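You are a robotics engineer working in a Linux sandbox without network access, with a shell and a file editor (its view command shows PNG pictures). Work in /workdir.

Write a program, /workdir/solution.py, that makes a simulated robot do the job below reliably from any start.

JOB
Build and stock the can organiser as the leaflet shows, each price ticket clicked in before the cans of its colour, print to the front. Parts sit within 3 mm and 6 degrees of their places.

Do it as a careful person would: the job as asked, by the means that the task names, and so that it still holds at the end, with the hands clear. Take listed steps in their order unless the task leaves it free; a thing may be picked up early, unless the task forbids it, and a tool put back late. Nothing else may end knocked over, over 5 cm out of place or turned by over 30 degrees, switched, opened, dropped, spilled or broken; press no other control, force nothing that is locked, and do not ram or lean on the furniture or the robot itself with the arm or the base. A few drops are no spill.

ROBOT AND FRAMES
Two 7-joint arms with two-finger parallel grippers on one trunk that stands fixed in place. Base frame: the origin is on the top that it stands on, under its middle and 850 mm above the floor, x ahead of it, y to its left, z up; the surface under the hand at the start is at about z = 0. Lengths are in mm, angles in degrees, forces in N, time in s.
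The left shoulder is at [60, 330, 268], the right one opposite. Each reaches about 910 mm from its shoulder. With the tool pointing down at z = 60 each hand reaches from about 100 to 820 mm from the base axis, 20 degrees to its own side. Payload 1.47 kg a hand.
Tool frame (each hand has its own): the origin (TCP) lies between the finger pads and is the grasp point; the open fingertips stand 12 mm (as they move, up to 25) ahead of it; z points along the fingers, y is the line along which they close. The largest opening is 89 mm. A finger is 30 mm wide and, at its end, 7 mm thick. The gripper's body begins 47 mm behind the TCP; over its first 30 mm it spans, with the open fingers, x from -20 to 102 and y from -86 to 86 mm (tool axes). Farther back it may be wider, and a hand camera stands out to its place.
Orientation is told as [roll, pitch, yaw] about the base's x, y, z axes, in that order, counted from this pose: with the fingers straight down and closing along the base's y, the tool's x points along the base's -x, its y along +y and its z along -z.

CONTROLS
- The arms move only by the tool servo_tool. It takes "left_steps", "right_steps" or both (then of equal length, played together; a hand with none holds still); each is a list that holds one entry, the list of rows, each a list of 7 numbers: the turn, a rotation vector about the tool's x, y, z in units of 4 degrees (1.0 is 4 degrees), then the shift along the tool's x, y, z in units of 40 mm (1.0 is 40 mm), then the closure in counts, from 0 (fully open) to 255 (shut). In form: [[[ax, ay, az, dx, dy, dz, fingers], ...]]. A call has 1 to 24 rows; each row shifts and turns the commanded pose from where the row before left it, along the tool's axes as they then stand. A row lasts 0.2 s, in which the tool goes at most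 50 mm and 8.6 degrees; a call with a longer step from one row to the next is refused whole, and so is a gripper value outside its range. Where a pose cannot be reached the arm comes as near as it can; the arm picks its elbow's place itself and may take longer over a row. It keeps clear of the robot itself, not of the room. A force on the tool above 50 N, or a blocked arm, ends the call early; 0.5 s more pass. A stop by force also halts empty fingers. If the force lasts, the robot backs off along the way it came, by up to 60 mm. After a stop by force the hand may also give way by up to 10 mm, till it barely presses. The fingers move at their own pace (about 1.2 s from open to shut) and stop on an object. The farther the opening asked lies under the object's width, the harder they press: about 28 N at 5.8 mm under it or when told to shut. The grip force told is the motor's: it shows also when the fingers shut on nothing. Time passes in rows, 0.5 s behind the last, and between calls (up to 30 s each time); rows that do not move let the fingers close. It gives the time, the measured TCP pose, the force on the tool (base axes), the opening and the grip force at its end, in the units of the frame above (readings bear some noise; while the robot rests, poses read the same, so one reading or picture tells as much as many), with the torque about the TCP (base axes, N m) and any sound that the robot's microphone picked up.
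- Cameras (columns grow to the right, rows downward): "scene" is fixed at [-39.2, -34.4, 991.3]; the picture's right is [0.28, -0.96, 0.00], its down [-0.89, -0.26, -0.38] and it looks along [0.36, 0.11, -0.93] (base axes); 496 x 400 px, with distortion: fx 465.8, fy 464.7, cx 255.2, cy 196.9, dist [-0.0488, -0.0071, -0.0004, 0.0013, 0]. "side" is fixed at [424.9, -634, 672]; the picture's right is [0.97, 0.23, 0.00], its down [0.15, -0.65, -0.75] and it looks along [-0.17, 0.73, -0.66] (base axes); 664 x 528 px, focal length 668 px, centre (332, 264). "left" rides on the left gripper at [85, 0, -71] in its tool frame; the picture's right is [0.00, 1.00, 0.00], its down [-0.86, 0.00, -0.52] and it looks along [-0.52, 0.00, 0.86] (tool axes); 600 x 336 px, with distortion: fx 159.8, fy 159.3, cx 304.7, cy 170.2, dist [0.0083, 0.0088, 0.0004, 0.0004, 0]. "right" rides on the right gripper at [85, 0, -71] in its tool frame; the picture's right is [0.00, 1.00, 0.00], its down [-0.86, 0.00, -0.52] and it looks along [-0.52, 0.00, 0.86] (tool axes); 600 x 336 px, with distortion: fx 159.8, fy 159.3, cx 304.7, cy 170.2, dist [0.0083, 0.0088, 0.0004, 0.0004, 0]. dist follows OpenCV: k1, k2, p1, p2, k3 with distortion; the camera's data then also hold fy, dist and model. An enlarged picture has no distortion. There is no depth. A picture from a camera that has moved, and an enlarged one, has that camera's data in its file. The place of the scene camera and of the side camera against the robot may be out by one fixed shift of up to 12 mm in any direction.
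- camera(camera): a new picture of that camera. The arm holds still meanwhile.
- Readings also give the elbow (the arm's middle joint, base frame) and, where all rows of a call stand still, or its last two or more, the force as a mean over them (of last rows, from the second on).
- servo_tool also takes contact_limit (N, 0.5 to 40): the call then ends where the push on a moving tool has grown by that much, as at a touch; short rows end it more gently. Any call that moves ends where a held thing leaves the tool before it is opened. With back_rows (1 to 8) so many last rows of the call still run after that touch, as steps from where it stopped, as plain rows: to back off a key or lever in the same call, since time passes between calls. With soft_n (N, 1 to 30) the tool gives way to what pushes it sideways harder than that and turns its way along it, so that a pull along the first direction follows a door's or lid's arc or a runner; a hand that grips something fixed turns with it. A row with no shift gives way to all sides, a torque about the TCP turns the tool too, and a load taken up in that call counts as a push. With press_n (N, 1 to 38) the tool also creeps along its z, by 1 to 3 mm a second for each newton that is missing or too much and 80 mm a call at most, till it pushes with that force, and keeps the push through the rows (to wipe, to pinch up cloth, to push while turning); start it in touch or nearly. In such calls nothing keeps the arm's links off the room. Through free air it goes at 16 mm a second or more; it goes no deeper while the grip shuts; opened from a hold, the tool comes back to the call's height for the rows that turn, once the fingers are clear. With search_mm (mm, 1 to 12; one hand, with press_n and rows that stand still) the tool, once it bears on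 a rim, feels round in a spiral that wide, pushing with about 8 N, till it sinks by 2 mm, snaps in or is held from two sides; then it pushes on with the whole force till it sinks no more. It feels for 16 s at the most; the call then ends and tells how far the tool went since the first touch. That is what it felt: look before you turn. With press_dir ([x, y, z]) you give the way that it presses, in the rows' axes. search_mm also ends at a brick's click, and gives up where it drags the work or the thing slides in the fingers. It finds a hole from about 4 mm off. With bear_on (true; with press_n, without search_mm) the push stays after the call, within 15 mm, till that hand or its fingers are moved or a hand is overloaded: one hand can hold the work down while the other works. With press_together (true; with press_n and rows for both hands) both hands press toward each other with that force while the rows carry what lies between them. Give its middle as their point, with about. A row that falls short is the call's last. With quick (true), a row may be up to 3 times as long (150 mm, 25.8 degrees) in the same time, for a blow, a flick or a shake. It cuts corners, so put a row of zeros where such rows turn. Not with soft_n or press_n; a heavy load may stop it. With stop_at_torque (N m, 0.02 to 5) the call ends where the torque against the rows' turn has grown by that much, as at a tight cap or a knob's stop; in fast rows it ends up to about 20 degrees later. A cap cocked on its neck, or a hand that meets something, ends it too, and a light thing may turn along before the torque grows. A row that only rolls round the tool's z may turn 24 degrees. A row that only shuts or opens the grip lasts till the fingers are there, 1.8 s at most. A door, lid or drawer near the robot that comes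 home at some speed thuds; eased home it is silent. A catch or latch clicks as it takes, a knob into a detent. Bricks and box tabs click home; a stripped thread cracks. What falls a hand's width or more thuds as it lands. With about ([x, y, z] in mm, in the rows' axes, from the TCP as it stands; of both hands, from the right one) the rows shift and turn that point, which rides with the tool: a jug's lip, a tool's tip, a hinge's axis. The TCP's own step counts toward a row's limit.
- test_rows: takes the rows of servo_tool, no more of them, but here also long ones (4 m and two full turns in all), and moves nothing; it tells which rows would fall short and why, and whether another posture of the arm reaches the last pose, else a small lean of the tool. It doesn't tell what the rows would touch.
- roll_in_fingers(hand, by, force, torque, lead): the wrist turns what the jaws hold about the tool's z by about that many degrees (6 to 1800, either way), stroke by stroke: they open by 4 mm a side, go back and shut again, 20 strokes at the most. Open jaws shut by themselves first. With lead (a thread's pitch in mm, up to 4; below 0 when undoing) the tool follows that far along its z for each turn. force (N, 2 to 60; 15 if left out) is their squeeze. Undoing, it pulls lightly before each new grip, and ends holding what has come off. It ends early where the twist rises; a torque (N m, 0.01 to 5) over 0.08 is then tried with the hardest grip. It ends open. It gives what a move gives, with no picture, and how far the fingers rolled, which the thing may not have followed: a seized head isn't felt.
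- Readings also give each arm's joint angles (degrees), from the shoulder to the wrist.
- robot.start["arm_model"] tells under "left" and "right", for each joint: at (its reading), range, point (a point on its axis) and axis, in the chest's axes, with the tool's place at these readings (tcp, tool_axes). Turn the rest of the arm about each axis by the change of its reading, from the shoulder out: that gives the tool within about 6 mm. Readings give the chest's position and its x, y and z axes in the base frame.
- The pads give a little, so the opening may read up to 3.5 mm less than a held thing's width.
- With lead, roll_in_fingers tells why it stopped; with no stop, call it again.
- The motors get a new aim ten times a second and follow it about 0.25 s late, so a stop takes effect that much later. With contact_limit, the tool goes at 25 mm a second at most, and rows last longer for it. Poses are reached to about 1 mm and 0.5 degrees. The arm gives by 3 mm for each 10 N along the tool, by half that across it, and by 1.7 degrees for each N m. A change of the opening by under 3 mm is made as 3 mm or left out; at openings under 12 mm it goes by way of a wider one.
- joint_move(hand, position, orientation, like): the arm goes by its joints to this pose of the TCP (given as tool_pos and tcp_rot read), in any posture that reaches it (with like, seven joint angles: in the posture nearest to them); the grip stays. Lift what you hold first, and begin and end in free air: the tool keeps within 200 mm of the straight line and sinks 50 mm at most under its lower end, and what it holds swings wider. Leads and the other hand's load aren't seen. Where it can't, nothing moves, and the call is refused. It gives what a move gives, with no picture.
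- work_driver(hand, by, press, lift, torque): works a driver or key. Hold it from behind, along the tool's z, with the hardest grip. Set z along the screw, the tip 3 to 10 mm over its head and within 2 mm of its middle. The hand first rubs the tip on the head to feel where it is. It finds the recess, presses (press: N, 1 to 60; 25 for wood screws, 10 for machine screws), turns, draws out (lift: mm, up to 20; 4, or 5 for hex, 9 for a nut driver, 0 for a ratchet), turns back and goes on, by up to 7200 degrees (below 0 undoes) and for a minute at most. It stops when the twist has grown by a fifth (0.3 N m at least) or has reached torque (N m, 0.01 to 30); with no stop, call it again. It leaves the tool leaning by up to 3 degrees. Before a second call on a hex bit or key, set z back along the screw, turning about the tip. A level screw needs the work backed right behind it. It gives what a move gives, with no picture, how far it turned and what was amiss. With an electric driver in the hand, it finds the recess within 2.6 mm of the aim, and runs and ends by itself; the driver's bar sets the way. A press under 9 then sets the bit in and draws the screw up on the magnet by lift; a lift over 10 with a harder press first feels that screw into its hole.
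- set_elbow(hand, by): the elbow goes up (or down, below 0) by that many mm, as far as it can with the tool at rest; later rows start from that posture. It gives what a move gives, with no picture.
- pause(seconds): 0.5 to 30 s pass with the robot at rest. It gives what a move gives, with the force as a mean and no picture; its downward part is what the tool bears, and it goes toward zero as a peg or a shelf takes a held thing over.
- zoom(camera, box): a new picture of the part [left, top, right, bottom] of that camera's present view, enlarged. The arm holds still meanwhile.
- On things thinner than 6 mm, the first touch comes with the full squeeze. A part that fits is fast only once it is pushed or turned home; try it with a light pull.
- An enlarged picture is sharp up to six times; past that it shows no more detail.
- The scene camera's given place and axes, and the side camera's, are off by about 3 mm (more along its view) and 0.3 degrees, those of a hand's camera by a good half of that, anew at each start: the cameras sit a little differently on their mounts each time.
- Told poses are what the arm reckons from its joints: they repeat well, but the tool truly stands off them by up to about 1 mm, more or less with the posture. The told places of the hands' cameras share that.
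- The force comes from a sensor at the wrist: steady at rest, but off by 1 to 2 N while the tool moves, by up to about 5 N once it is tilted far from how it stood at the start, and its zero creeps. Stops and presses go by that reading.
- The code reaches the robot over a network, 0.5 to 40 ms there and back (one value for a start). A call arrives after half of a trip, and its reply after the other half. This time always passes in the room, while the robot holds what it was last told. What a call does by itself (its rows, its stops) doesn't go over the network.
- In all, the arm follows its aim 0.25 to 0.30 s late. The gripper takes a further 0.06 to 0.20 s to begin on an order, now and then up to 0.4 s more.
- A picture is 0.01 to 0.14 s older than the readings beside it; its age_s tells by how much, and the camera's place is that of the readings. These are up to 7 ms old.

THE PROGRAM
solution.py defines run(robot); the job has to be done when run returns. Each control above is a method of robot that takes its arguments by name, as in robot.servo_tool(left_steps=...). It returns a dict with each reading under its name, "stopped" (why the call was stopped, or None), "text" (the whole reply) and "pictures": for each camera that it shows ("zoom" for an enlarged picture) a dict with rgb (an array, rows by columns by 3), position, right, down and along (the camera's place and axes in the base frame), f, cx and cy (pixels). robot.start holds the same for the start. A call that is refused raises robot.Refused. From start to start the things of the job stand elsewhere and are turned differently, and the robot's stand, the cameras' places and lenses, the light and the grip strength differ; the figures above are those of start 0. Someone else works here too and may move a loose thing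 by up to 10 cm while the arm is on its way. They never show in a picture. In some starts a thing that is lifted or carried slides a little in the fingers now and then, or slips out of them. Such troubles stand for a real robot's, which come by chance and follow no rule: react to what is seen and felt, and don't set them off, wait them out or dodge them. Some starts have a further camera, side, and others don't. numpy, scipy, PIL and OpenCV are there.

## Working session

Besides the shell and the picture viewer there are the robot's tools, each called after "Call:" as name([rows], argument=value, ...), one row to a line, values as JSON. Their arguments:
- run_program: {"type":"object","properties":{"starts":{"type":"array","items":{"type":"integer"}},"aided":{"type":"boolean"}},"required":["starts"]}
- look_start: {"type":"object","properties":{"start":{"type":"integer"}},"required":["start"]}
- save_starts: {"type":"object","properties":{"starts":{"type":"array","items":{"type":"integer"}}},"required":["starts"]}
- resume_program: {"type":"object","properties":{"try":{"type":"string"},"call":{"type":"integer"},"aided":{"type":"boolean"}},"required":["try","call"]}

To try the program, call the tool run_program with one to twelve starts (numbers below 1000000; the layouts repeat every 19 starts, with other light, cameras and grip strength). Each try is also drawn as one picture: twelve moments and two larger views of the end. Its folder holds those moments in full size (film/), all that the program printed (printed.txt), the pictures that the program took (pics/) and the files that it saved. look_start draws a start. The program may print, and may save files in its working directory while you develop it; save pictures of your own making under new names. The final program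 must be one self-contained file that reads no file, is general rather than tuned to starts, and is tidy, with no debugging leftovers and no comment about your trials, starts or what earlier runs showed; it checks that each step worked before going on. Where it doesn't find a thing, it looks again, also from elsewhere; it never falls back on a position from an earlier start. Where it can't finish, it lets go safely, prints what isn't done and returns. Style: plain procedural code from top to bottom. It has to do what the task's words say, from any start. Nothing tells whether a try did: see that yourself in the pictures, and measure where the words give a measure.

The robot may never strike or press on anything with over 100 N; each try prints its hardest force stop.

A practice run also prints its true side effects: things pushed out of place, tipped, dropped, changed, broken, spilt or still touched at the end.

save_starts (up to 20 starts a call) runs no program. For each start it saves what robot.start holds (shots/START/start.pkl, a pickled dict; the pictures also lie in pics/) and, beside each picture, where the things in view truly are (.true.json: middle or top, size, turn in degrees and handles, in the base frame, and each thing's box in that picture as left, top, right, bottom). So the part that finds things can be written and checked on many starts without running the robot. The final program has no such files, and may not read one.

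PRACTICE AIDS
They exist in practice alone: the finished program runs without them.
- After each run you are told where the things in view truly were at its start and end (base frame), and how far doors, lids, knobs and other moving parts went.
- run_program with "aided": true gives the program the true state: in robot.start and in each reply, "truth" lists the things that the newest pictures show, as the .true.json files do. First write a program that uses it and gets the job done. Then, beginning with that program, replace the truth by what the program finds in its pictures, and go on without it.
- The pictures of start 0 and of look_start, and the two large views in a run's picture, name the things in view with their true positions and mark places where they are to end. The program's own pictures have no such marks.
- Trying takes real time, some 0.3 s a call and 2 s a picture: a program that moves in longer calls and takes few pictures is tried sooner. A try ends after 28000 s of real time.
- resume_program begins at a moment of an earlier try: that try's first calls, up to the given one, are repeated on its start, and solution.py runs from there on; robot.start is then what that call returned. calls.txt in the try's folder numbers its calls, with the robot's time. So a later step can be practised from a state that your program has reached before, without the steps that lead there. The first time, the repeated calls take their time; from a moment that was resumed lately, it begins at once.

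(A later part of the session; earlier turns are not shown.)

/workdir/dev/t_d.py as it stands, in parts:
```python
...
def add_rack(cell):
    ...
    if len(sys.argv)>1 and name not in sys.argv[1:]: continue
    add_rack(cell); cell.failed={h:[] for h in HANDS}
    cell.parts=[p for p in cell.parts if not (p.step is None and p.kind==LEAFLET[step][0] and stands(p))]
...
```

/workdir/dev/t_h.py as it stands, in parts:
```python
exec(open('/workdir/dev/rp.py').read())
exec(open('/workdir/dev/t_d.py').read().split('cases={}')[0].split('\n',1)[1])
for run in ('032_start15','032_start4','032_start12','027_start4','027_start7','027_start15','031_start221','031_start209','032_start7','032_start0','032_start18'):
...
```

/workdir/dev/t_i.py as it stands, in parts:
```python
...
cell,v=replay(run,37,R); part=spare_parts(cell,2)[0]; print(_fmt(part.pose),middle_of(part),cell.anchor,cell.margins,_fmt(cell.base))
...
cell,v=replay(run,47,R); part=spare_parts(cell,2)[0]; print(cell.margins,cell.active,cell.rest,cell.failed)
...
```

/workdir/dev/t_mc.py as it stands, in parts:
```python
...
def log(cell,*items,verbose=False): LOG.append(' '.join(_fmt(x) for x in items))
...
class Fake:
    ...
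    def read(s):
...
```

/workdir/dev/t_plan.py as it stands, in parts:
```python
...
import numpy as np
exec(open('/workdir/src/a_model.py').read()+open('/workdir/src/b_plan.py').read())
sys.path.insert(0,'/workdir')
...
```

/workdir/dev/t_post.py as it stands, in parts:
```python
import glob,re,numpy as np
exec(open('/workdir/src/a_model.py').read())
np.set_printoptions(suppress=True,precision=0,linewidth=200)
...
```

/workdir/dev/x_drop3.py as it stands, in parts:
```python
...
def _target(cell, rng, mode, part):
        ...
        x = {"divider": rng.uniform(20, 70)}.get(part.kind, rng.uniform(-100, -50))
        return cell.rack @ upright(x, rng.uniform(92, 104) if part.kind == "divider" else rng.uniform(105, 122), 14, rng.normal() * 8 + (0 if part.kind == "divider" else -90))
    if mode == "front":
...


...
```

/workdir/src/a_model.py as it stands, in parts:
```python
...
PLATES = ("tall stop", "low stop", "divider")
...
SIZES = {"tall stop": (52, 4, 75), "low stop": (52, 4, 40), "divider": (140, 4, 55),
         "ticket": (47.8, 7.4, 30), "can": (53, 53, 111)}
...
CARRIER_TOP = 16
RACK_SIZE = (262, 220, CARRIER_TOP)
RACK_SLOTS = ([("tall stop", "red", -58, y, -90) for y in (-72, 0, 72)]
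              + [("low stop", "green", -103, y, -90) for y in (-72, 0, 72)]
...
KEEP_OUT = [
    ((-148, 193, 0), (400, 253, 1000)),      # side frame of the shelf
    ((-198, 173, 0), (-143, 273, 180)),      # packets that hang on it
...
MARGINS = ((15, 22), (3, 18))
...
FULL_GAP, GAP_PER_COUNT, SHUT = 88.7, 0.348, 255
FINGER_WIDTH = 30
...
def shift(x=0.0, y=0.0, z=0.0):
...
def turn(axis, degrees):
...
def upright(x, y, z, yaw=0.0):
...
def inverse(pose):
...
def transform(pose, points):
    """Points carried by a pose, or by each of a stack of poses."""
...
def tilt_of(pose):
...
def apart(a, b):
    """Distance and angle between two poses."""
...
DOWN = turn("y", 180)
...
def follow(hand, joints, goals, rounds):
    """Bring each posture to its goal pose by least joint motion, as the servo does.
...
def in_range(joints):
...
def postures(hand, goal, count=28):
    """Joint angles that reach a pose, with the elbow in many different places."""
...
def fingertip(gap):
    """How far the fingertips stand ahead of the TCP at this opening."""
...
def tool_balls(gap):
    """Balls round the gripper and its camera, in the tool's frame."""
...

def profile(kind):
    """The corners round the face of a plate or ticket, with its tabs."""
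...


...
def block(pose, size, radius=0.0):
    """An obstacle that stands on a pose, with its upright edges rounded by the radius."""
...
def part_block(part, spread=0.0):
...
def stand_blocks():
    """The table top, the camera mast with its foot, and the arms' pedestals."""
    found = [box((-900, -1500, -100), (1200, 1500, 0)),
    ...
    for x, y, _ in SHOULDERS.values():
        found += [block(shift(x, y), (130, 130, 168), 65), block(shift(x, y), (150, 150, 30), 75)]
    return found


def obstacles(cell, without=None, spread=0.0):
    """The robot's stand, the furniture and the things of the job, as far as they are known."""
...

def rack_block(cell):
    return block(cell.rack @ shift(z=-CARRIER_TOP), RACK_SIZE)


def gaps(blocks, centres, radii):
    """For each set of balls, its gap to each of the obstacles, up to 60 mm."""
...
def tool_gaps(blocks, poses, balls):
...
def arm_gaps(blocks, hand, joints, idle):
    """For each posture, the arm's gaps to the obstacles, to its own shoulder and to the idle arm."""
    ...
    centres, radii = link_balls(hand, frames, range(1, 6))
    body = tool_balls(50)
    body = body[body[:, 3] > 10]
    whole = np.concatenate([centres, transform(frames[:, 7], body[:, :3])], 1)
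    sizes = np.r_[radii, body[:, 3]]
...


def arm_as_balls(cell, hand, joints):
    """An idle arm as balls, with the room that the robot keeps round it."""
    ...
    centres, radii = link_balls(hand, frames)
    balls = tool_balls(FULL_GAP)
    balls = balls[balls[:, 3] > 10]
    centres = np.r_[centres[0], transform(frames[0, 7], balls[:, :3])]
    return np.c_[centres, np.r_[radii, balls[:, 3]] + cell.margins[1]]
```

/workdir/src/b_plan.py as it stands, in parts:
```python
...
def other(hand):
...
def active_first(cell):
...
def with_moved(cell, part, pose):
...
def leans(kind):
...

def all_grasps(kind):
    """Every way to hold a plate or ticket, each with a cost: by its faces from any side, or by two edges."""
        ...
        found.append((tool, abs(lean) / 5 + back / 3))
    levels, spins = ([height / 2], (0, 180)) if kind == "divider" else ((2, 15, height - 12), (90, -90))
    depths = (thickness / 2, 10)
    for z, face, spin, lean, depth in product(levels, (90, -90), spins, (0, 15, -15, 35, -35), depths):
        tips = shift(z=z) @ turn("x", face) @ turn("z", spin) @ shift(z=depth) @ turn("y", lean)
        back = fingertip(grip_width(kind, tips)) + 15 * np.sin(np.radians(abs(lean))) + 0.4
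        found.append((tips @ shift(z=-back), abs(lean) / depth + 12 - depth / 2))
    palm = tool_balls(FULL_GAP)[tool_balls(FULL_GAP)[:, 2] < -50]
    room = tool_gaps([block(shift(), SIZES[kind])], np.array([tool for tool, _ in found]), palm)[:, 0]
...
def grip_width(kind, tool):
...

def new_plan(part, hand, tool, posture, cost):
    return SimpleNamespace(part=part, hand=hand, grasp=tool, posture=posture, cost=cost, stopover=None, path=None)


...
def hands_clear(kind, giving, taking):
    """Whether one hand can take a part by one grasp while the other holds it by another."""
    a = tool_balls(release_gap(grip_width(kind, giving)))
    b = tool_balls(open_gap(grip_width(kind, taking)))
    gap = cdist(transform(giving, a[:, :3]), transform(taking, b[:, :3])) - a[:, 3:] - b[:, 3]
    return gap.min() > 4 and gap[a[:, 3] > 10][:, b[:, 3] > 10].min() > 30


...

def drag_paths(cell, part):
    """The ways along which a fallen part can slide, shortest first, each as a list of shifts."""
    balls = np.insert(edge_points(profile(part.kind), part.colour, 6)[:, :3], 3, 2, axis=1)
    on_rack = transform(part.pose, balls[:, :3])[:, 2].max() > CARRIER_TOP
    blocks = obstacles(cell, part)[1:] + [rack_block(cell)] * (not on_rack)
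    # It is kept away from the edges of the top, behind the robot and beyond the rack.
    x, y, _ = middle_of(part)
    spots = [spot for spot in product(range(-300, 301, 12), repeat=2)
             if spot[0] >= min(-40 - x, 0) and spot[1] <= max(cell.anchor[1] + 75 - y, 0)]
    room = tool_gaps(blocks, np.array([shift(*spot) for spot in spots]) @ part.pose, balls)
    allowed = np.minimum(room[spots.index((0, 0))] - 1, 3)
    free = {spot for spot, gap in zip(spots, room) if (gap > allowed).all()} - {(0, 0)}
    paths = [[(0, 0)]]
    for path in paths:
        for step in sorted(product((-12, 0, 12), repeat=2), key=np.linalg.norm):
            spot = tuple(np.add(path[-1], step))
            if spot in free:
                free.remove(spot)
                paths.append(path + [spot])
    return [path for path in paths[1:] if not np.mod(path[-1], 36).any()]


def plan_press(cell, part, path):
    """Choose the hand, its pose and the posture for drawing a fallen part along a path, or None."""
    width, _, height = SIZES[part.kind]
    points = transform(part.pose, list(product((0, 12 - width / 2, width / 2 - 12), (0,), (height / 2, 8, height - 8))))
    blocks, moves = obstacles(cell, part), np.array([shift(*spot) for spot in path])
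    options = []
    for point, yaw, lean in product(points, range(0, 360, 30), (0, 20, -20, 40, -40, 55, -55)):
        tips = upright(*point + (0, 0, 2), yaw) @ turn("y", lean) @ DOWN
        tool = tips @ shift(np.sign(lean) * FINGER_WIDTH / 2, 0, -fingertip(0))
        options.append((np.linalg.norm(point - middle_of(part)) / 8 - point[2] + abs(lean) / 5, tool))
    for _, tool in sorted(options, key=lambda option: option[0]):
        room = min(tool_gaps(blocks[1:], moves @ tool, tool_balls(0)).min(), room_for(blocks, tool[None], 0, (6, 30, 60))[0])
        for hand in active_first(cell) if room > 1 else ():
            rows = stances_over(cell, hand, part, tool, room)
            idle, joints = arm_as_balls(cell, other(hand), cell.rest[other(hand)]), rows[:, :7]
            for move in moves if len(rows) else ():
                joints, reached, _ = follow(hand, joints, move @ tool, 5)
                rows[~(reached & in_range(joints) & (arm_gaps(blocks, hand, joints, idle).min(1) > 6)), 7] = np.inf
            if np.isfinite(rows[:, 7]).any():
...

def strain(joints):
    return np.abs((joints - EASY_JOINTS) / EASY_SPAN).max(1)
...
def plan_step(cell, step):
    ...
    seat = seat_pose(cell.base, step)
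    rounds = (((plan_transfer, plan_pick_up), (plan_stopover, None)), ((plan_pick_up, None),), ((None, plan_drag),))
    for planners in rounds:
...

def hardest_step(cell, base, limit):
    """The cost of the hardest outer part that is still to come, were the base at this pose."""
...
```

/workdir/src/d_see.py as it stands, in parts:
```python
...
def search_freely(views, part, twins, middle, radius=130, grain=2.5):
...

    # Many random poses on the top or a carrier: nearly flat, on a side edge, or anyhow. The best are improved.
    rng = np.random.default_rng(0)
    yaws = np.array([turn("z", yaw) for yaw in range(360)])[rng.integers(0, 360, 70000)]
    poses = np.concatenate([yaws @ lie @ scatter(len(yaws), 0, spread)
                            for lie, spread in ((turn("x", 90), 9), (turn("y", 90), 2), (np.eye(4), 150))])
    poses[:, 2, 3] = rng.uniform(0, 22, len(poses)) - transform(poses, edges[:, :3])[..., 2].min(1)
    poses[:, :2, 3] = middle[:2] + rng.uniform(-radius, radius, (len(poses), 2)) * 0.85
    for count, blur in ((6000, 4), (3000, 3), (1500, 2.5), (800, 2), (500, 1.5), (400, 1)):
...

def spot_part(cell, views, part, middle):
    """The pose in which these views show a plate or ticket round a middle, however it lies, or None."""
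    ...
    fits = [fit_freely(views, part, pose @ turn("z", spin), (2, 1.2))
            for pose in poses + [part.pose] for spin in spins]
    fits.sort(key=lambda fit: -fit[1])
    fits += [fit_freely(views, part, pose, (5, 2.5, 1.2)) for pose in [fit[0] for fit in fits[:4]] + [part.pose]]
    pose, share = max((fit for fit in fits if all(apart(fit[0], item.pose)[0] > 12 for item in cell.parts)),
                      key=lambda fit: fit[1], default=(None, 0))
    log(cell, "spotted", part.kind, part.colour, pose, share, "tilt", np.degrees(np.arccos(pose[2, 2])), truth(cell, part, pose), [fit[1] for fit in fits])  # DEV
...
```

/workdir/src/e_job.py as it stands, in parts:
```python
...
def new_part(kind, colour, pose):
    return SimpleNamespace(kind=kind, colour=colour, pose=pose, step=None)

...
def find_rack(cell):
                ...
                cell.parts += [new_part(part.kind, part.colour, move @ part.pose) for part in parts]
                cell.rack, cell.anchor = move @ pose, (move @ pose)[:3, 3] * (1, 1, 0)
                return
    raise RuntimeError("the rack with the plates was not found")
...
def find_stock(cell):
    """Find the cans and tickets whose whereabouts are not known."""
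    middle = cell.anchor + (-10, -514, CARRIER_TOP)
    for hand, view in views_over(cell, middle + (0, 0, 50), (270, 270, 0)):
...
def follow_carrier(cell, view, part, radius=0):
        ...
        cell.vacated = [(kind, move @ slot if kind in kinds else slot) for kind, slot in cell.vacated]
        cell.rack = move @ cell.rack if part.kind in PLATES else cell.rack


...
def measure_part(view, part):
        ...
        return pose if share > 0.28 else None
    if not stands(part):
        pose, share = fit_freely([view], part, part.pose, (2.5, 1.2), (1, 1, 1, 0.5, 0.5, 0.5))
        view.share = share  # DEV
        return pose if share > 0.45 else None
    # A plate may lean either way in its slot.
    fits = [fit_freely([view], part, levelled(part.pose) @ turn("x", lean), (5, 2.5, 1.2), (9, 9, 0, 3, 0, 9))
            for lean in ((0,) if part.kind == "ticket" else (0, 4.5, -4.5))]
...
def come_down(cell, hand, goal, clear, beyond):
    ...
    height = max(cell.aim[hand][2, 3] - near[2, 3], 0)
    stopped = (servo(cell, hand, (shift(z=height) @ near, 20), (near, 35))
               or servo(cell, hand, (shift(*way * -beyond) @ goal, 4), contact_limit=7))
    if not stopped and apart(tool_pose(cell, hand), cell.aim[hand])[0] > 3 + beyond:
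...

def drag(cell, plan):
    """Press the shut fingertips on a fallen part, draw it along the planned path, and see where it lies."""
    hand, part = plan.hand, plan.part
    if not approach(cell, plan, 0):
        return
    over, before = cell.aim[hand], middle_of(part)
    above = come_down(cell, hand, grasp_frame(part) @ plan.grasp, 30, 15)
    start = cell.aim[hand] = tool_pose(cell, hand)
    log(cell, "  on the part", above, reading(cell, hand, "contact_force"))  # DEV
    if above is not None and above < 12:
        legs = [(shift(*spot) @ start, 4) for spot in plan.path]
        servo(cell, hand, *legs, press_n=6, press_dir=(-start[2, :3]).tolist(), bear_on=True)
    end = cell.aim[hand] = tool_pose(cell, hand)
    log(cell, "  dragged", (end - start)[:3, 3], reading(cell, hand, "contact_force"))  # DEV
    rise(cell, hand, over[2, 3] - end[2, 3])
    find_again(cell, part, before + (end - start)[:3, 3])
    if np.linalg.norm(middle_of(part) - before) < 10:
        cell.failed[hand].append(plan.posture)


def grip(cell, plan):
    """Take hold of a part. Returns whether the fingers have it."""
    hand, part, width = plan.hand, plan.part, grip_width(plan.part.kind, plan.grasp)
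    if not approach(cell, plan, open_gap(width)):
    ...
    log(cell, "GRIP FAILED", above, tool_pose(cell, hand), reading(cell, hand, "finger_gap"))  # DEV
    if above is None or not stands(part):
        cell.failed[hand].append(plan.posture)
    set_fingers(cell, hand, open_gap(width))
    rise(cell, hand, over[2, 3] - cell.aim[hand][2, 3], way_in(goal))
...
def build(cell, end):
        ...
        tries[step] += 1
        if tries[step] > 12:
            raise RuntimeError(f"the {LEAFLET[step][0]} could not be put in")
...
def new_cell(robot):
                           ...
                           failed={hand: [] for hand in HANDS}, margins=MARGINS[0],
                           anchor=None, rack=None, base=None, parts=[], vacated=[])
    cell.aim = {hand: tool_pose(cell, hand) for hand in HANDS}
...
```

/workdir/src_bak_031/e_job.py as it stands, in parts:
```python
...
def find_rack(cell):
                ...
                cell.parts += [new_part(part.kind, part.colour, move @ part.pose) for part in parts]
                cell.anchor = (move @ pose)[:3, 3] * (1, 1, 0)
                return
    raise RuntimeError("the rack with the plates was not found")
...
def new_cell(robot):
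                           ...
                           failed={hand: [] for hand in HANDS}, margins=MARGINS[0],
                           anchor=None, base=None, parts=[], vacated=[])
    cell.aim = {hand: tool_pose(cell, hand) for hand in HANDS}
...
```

```bash
cd /workdir && python3 - <<'E'
def sub(f, a, b):
    s=open(f).read(); assert s.count(a)==1, (f, a, s.count(a)); open(f,'w').write(s.replace(a,b))
A,B,C,D,Ee=['src/'+n for n in ('a_model.py','b_plan.py','c_move.py','d_see.py','e_job.py')]
# model
sub(A,"RACK_SIZE = (262, 220, CARRIER_TOP)\n","CARRIER_SIZE = (266, 226, CARRIER_TOP)\nTRAY_FROM_RACK = (-10, -514, 0)\n")
sub(A,'''def rack_block(cell):
    return block(cell.rack @ shift(z=-CARRIER_TOP), RACK_SIZE)
''','''def carrier_blocks(cell):
    return [block(shift(*cell.anchor + offset), CARRIER_SIZE) for offset in ((0, 0, 0), TRAY_FROM_RACK)]
''')
sub(A,"((-148, 193, 0), (400, 253, 1000)), ","((-148, 183, 0), (400, 253, 1000)), ")
sub(A,'''    """The table top, the camera mast with its foot, and the arms' pedestals."""''','''    """The table top, the camera mast with its foot, and the arms' pedestals with the room kept round them."""''')
sub(A,"block(shift(x, y), (130, 130, 168), 65), block(shift(x, y), (150, 150, 30), 75)","block(shift(x, y), (150, 150, 168), 75), block(shift(x, y), (170, 170, 30), 85)")
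sub(A,'''def profile(kind):''','''def body_balls(gap):
    """Balls round the gripper and its camera, without the fingers."""
    return tool_balls(gap)[tool_balls(gap)[:, 3] > 10]


def profile(kind):''')
sub(A,'''    body = tool_balls(50)
    body = body[body[:, 3] > 10]
''','''    body = body_balls(50)
''')
sub(A,'''    balls = tool_balls(FULL_GAP)
    balls = balls[balls[:, 3] > 10]
''','''    balls = body_balls(FULL_GAP)
''')
# plan
sub(B,'''    a = tool_balls(release_gap(grip_width(kind, giving)))
    b = tool_balls(open_gap(grip_width(kind, taking)))
    gap = cdist(transform(giving, a[:, :3]), transform(taking, b[:, :3])) - a[:, 3:] - b[:, 3]
    return gap.min() > 4 and gap[a[:, 3] > 10][:, b[:, 3] > 10].min() > 30
''','''    def gap(a, b):
        return (cdist(transform(giving, a[:, :3]), transform(taking, b[:, :3])) - a[:, 3:] - b[:, 3]).min()

    fingers = tool_balls(release_gap(grip_width(kind, giving))), tool_balls(open_gap(grip_width(kind, taking)))
    return gap(*fingers) > 4 and gap(body_balls(FULL_GAP), body_balls(50)) > 29
''')
sub(B,"else ((2, 15, height - 12), (90, -90))","else ((3, 15, height - 12), (90, -90))")
sub(B,'''        back = fingertip(grip_width(kind, tips)) + 15 * np.sin(np.radians(abs(lean))) + 0.4
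        found.append((tips @ shift(z=-back), abs(lean) / depth + 12 - depth / 2))
''','''        found.append((by_fingertips(tips, lean, grip_width(kind, tips)), abs(lean) / depth + 12 - depth / 2))
''')
sub(B,'''        tips = shift(z=z) @ turn("x", face) @ turn("z", spin) @ shift(z=depth) @ turn("y", lean)
''','''        tips = shift(z=z) @ turn("x", face) @ turn("z", spin) @ shift(z=depth)
''')
sub(B,'''def all_grasps(kind):''','''def by_fingertips(pose, lean, gap):
    """The tool's pose when its fingertips just reach a pose: with their foremost corner, if it leans."""
    back = fingertip(gap) + 4 * np.tan(np.radians(abs(lean))) + 0.4
    return pose @ turn("y", lean) @ shift(np.sign(lean) * (FINGER_WIDTH / 2 - 4), 0, -back)


def all_grasps(kind):''')
s=open(B).read(); a=s.index('def drag_paths'); b=s.index('def strain(')
s=s[:a]+'''def drag_paths(cell, part):
    """The ways along which a fallen part can slide, shortest first, each as a list of shifts."""
    balls = np.insert(edge_points(profile(part.kind), part.colour, 6)[:, :3], 3, 2, axis=1)
    on_table = transform(part.pose, balls[:, :3])[:, 2].max() < CARRIER_TOP
    blocks = obstacles(cell, part)[1:] + carrier_blocks(cell) * int(on_table)
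    # It is kept away from the edges of the top, behind the robot and beyond the rack.
    x, y, _ = middle_of(part)
    spots = [spot for spot in product(range(-300, 301, 12), repeat=2)
             if spot[0] >= min(-40 - x, 0) and spot[1] <= max(cell.anchor[1] + 75 - y, 0)]
    room = tool_gaps(blocks, np.array([shift(*spot) for spot in spots]) @ part.pose, balls)
    allowed = np.minimum(room[spots.index((0, 0))] - 1, 3)
    free = {spot for spot, gap in zip(spots, room) if (gap > allowed).all()} - {(0, 0)}
    paths = [[(0, 0)]]
    for path in paths:
        for step in sorted(product((-12, 0, 12), repeat=2), key=np.linalg.norm):
            spot = tuple(np.add(path[-1], step))
            if spot in free:
                free.remove(spot)
                paths.append(path + [spot])
    return [path for path in paths[1:] if not np.mod(path[-1], 36).any()]


def plan_press(cell, part, path):
    """Choose the hand, its pose and the posture for drawing a fallen part along a path, or None."""
    width, thickness, height = SIZES[part.kind]
    points = list(product((0, 12 - width / 2, width / 2 - 12), (0,), (height / 2, 8, height - 8)))
    points = transform(part.pose, points) + (0, 0, thickness / 2)
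    # A part that lies aslant is pressed where it is highest.
    options = sorted(product(points, range(0, 360, 30), (0, 20, -20, 40, -40, 55, -55)),
                     key=lambda at: np.linalg.norm(at[0] - middle_of(part)) / 8 - at[0][2] + abs(at[2]) / 5)
    blocks, moves = obstacles(cell, part), np.array([shift(*spot) for spot in path])
    for (point, yaw, lean), hand in product(options, active_first(cell)):
        tool = by_fingertips(upright(*point, yaw) @ DOWN, lean, 0)
        room = room_for(blocks, moves @ tool, 0, (3, 30, 60)).min()
        rows = stances_over(cell, hand, part, tool, room) if room > 1 else ()
        idle = arm_as_balls(cell, other(hand), cell.rest[other(hand)])
        for row in sorted(rows, key=lambda row: row[7])[:4]:
            joints, reached, _ = follow(hand, [row[:7]] * len(moves), moves @ tool, 12)
            if (reached & in_range(joints)).all() and arm_gaps(blocks, hand, joints, idle).min() > 6:
                return new_plan(part, hand, inverse(grasp_frame(part)) @ tool, row[:7], row[7], path)
    return None


def plan_drag(cell, part, seat):
    """Plan to draw a fallen plate or ticket toward the nearest place where it can be picked up, or None."""
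    paths = drag_paths(cell, part) if part.kind != "can" and in_reach(cell, part, seat) else []

    def can_be_picked_up(path):
        middle = middle_of(part) + (*path[-1], 0)
        on_carrier = gaps(carrier_blocks(cell), middle[None, None] * (1, 1, 0), np.zeros(1)).min() <= 0
        drop = middle[2] - CARRIER_TOP * on_carrier - SIZES[part.kind][1] / 2
        return plan_pick_up(*with_moved(cell, part, shift(*path[-1], -drop) @ laid_flat(part)), seat)

    for path in islice(filter(can_be_picked_up, paths[:60]), 6):
        plan = plan_press(cell, part, path[:12])
        log(cell, "  drag path", path, plan and (plan.hand, tilt_of(grasp_frame(part) @ plan.grasp @ DOWN)))  # DEV
        if plan:
            plan.lean = "drag"  # DEV
            return plan
    return None


'''+s[b:]
a=s.index('    rounds = (((plan_transfer'); b=s.index('def hardest_step')
s=s[:a]+'''    for ranks in ((0, 1), (2,)):
        for margins, rank, part in product(MARGINS, ranks, spare_parts(cell, step)):
            cell.margins = margins
            planners = ((plan_transfer, plan_stopover, plan_pick_up) if stands(part) else
                        (plan_pick_up, plan_drag) if part.misses < 2 else (plan_drag, plan_pick_up))
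            plan = rank < len(planners) and planners[rank](cell, part, seat)
            if plan:
                return plan
    return None


'''+s[b:]
open(B,'w').write(s)
sub(B,'''def new_plan(part, hand, tool, posture, cost):
    return SimpleNamespace(part=part, hand=hand, grasp=tool, posture=posture, cost=cost, stopover=None, path=None)
''','''def new_plan(part, hand, tool, posture, cost, path=None):
    return SimpleNamespace(part=part, hand=hand, grasp=tool, posture=posture, cost=cost, path=path, stopover=None)
''')
# see
sub(D,'''    # Many random poses on the top or a carrier: nearly flat, on a side edge, or anyhow. The best are improved.
''','''    # Many random poses: nearly flat, on a side edge or anyhow, low down or on other parts. The best are improved.
''')
sub(D,'''    poses = np.concatenate([yaws @ lie @ scatter(len(yaws), 0, spread)
                            for lie, spread in ((turn("x", 90), 9), (turn("y", 90), 2), (np.eye(4), 150))])
    poses[:, 2, 3] = rng.uniform(0, 22, len(poses)) - transform(poses, edges[:, :3])[..., 2].min(1)
''','''    lies = ((turn("x", 90), 9, 22), (turn("y", 90), 2, 22), (np.eye(4), 150, 22), (turn("x", 90), 14, 80))
    poses = np.concatenate([yaws @ lie @ scatter(len(yaws), 0, spread) for lie, spread, _ in lies])
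    heights = np.concatenate([rng.uniform(0, highest, len(yaws)) for _, _, highest in lies])
    poses[:, 2, 3] = heights - transform(poses, edges[:, :3])[..., 2].min(1)
''')
sub(D,'''def spot_part(cell, views, part, middle):''','''def is_vacant(cell, kind, pose):
    """Whether a plate or ticket at this pose would lie outside of all the known parts."""
    width, _, height = SIZES[kind]
    points = list(product(np.linspace(-0.4, 0.4, 5) * width, (0,), np.linspace(0.2, 0.8, 3) * height))
    room = gaps([part_block(part) for part in cell.parts], transform(pose, points)[:, None], np.zeros(1))
    return np.median(room.min(1)) > 2.5


def spot_part(cell, views, part, middle):''')
sub(D,'''            for pose in poses + [part.pose] for spin in spins]
    fits.sort(key=lambda fit: -fit[1])
''','''            for pose in poses + [part.pose] if is_vacant(cell, part.kind, pose) for spin in spins]
    fits.sort(key=lambda fit: -fit[1])
''')
sub(D,'''max((fit for fit in fits if all(apart(fit[0], item.pose)[0] > 12 for item in cell.parts)),
                      key=lambda fit: fit[1], default=(None, 0))''','''max((fit for fit in fits if is_vacant(cell, part.kind, fit[0])),
                      key=lambda fit: fit[1], default=(part.pose, 0))''')
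# job
sub(Ee,"pose=pose, step=None)","pose=pose, step=None, misses=0)")
sub(Ee,'''                cell.rack, cell.anchor = move @ pose, (move @ pose)[:3, 3] * (1, 1, 0)
''','''                cell.anchor = (move @ pose)[:3, 3] * (1, 1, 0)
''')
sub(Ee,'''        cell.rack = move @ cell.rack if part.kind in PLATES else cell.rack
''','')
sub(Ee,"anchor=None, rack=None, base=None,","anchor=None, base=None,")
sub(Ee,"middle = cell.anchor + (-10, -514, CARRIER_TOP)","middle = cell.anchor + TRAY_FROM_RACK + (0, 0, CARRIER_TOP)")
sub(Ee,'''    stopped = (servo(cell, hand, (shift(z=height) @ near, 20), (near, 35))
''','''    caution = {} if cell.margins == MARGINS[0] else {"contact_limit": 15}
    stopped = (servo(cell, hand, (shift(z=height) @ near, 20), (near, 35), **caution)
''')
s=open(Ee).read(); a=s.index('def drag('); b=s.index('def grip(')
s=s[:a]+'''def drag(cell, plan):
    """Press the shut fingertips on a fallen part, draw it along the planned path, and see where it lies."""
    hand, part = plan.hand, plan.part
    if not approach(cell, plan, 0):
        return
    over, before = cell.aim[hand], middle_of(part)
    above = come_down(cell, hand, grasp_frame(part) @ plan.grasp, 30, 15)
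    start = tool_pose(cell, hand)
    log(cell, "  on the part", above, reading(cell, hand, "contact_force"))  # DEV
    if above is not None and above < 12:
        press_down(cell, hand, 5, press_n=8, bear_on=True)
        legs = [(shift(*spot) @ cell.aim[hand], 2) for spot in plan.path]
        servo(cell, hand, *legs, press_n=8, press_dir=(-start[2, :3]).tolist(), bear_on=True)
    end = cell.aim[hand] = tool_pose(cell, hand)
    log(cell, "  dragged", (end - start)[:3, 3], reading(cell, hand, "contact_force"))  # DEV
    rise(cell, hand, over[2, 3] - end[2, 3])
    find_again(cell, part, before + (end - start)[:3, 3])
    part.misses = 0
    if np.linalg.norm(middle_of(part) - before) < 10:
        cell.failed[hand] += list(postures(hand, over))


'''+s[b:]
open(Ee,'w').write(s)
sub(Ee,'''    if above is None or not stands(part):
        cell.failed[hand].append(plan.posture)
''','''    if not stands(part):
        cell.failed[hand] += list(postures(hand, over))
        part.misses += 1
    elif above is None:
        cell.failed[hand].append(plan.posture)
''')
sub(Ee,"if tries[step] > 12:","if tries[step] > 16:")
E
sed -i 's/cell.rack @ upright/shift(*cell.anchor[:2], 16) @ upright/' dev/x_drop3.py
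python3 - <<'E'
s=open('/workdir/dev/t_d.py').read()
s=s.replace("add_rack(cell); cell.failed","[setattr(p,'misses',0) for p in cell.parts]; cell.failed")
open('/workdir/dev/t_d.py','w').write(s)
E
./build.sh; export OMP_NUM_THREADS=1 OPENBLAS_NUM_THREADS=1; (timeout 550 python3 dev/t_d.py 2>&1 | cut -c1-200 > v/o1.txt &) ; head -c 1500 dev/t_mc.py; timeout 500 python3 dev/t_mc.py 1900 1909 2>&1 | cut -c1-200 | tail -14; cat v/o1.txt
```

```text
2275 solution.py
# kinematic dry run of the job logic on random layouts: t_mc.py first last
import sys,glob,pickle,time,traceback
import numpy as np
exec(''.join(open(f).read() for f in sorted(glob.glob('/workdir/src/[a-e]_*.py'))))
_d=open('/workdir/src/z_dev.py').read(); exec(_d[:_d.index('def log(')])
LOG=[]
def log(cell,*items,verbose=False): LOG.append(' '.join(_fmt(x) for x in items))
def truth(*a): return ''
START=pickle.load(open('/workdir/shots/0/start.pkl','rb'))
class Fake:
    class Refused(Exception): pass
    def __init__(s):
        s.q={h:np.array(START[h+'_joint angles'],float) for h in HANDS}; s.gap={h:88.7 for h in HANDS}; s.t=0; s.min={h:0 for h in HANDS}
        s.start={**START,**s.read()}
    def read(s):
        r=dict(stopped=None,t=s.t)
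        for h in HANDS:
            T=link_frames(h,s.q[h])[0,7]
            r.update({h+'_tool_pos':T[:3,3],h+'_tcp_rot':Rotation.from_matrix((T@DOWN)[:3,:3]).as_euler('xyz',degrees=True),h+'_joint angles':s.q[h],h+'_finger_gap':s.gap[h],h+'_contact_force':np.zeros(3)})
        return r
    def joint_move(s,hand,position,orientation,like):
        s.t+=np.abs(s.q[hand]-like).max()/45+.5; s.q[hand]=np.array(like); return s.read()
    def pause(s,seconds): return s.read()
    def servo_tool(s,left_steps=None,right_steps=None,**k):
        h='left' if left_steps else 'right'; T=link_frames(h,s.q[h])[0,7]
        for row in (left_steps or right_steps)[0]:
            T=T@nudge([*np.multiply(row[3:6],40),*np.multiply(row[:3],4)]); s.t+=.21900 ok S 0 base <284.6 58.0 18.0|0.6> slid 0 x0 maxcost 24 stopovers 2 t 478 cpu 47 [] []
1901 ok S 1 base <269.5 51.1 18.0|-4.0> slid 0 x0 maxcost 27 stopovers 1 t 465 cpu 30 [] []
1902 ok S 2 base <252.5 70.2 18.0|-94.7> slid 0 x0 maxcost 18 stopovers 1 t 482 cpu 28 [] []
1903 ok S 3 base <284.4 251.3 18.0|1.8> slid 46 x1 maxcost 21 stopovers 0 t 423 cpu 14 [] []
1904 ok S 4 base <257.9 260.4 18.0|1.6> slid 71 x1 maxcost 20 stopovers 0 t 423 cpu 16 [] []
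1905 ok S 5 base <239.6 91.0 18.0|6.0> slid 0 x0 maxcost 16 stopovers 0 t 437 cpu 17 [] []
1906 ok S 6 base <322.0 258.0 18.0|-4.0> slid 26 x1 maxcost 15 stopovers 0 t 413 cpu 15 [] []
1907 ok S 7 base <316.5 109.5 18.0|2.8> slid 0 x0 maxcost 20 stopovers 0 t 443 cpu 17 [] []
1908 ok S 8 base <252.2 259.9 18.0|2.8> slid 71 x1 maxcost 24 stopovers 0 t 467 cpu 17 [] []
  drag path ((0 0) (0 12) (0 24) (0 36)) (left 0.00)
027_start0 9 (355.3 184.7 19.9) ('left', 'drag', np.float64(0.9301342478177266), (15, 22), '<355.3 184.7 46.8|-150.0>') 0.9 s
  drag path ((0 0) (0 -12) (0 -24) (0 -36)) (left 0.00)
027_start4 9 (329.5 628.7 14.3) ('left', 'drag', np.float64(6.852426394435959), (15, 22), '<334.4 610.8 47.1|-180.0>') 0.5 s
  drag path ((0 0) (0 -12) (0 -24) (0 -36)) (left 40.0)
027_start7 5 (161.0 424.6 11.1) ('left', 'drag', np.float64(5.054756829744186), (15, 22), '<183.1 436.9 47.9|-180.0>') 1.9 s
  drag path ((0 0) (0 -12) (0 -24) (0 -36) (0 -48) (0 -60) (0 -72)) (left 20.0)
027_start15 9 (387.0 643.0 11.9) ('left', 'drag', np.float64(5.040971635421428), (15, 22), '<388.6 625.3 49.1|-150.0>') 1.0 s
  drag path ((0 0) (12 0) (24 0) (36 0) (48 0) (60 0) (72 0) (84 0) (96 0) (108 0) (120 0) (132 0) (144 0) (156 0) (168 0) (180 0) (192 0) (204 0) (216 0) (228 -12) (240 -24) (252 -36)) (left 0.00)
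221 2 (239.9 595.7 12.3) ('left', 'drag', np.float64(9.700698973816207), (3, 18), '<263.1 573.8 46.3|-120.0>') 5.4 s
  drag path ((0 0) (0 -12) (0 -24) (0 -36)) (left 40.0)
209 3 (20.7 241.5 2.0) ('left', 'drag', np.float64(4.157768571232864), (15, 22), '<3.9 229.4 32.7|-180.0>') 1.4 s
```

```bash
cd /workdir && ls && wc -l src/*.py && cat build.sh && ls runs | tail -15
```

```text
build.sh
dev
mont.py
pics
runs
shots
solution.py
src
src_bak_024
src_bak_028
src_bak_029
src_bak_031
start0
v
zm.py
   391 src/a_model.py
   516 src/b_plan.py
   127 src/c_move.py
   475 src/d_see.py
   719 src/e_job.py
    47 src/z_dev.py
  2275 total
#!/bin/bash
# build.sh [final]
cd /workdir
if [ "$1" = final ]; then cat src/[a-e]_*.py | grep -v '# DEV$' > solution.py
else cat src/[a-e]_*.py src/z_dev.py > solution.py; fi
python3 -c "import ast;ast.parse(open('solution.py').read())" && wc -l solution.py
031_start211
031_start212
031_start213
031_start221
031_start222
031_start223
031_start225
031_start226
031_start227
032_start0
032_start12
032_start15
032_start18
032_start4
032_start7
```

```bash
cd /workdir && export OMP_NUM_THREADS=1 OPENBLAS_NUM_THREADS=1 && ./build.sh && (timeout 550 python3 dev/t_mc.py 1909 1914 > /tmp/mc_a.txt 2>&1 &) ; cd /workdir && export OMP_NUM_THREADS=1 OPENBLAS_NUM_THREADS=1 && timeout 550 python3 dev/t_mc.py 1914 1919 > /tmp/mc_b.txt 2>&1; sleep 5; cat /tmp/mc_a.txt /tmp/mc_b.txt
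```

```text
2275 solution.py
1909 ok S 9 base <269.0 156.4 18.0|-2.9> slid 0 x0 maxcost 29 stopovers 0 t 429 cpu 52 [] []
1910 ok S 10 base <291.1 207.6 18.0|-2.8> slid 26 x1 maxcost 20 stopovers 0 t 422 cpu 15 [] []
1911 ok S 11 base <320.9 109.7 18.0|-3.4> slid 0 x0 maxcost 17 stopovers 0 t 418 cpu 14 [] []
1912 ok S 12 base <325.1 218.8 18.0|93.3> slid -26 x1 maxcost 15 stopovers 0 t 446 cpu 21 [] []
1914 ok S 14 base <337.7 102.5 18.0|-0.5> slid 0 x0 maxcost 21 stopovers 0 t 458 cpu 19 [] []
1915 ok S 15 base <362.7 263.4 18.0|-1.3> slid 0 x0 maxcost 15 stopovers 0 t 390 cpu 15 [] []
1916 ok S 16 base <271.1 245.5 18.0|88.3> slid 0 x0 maxcost 17 stopovers 0 t 450 cpu 22 [] []
1917 ok S 17 base <287.4 251.5 18.0|-0.3> slid 46 x1 maxcost 18 stopovers 0 t 425 cpu 15 [] []
1918 ok S 18 base <227.3 36.0 18.0|-102.9> slid 0 x0 maxcost 24 stopovers 1 t 483 cpu 29 [] []
```

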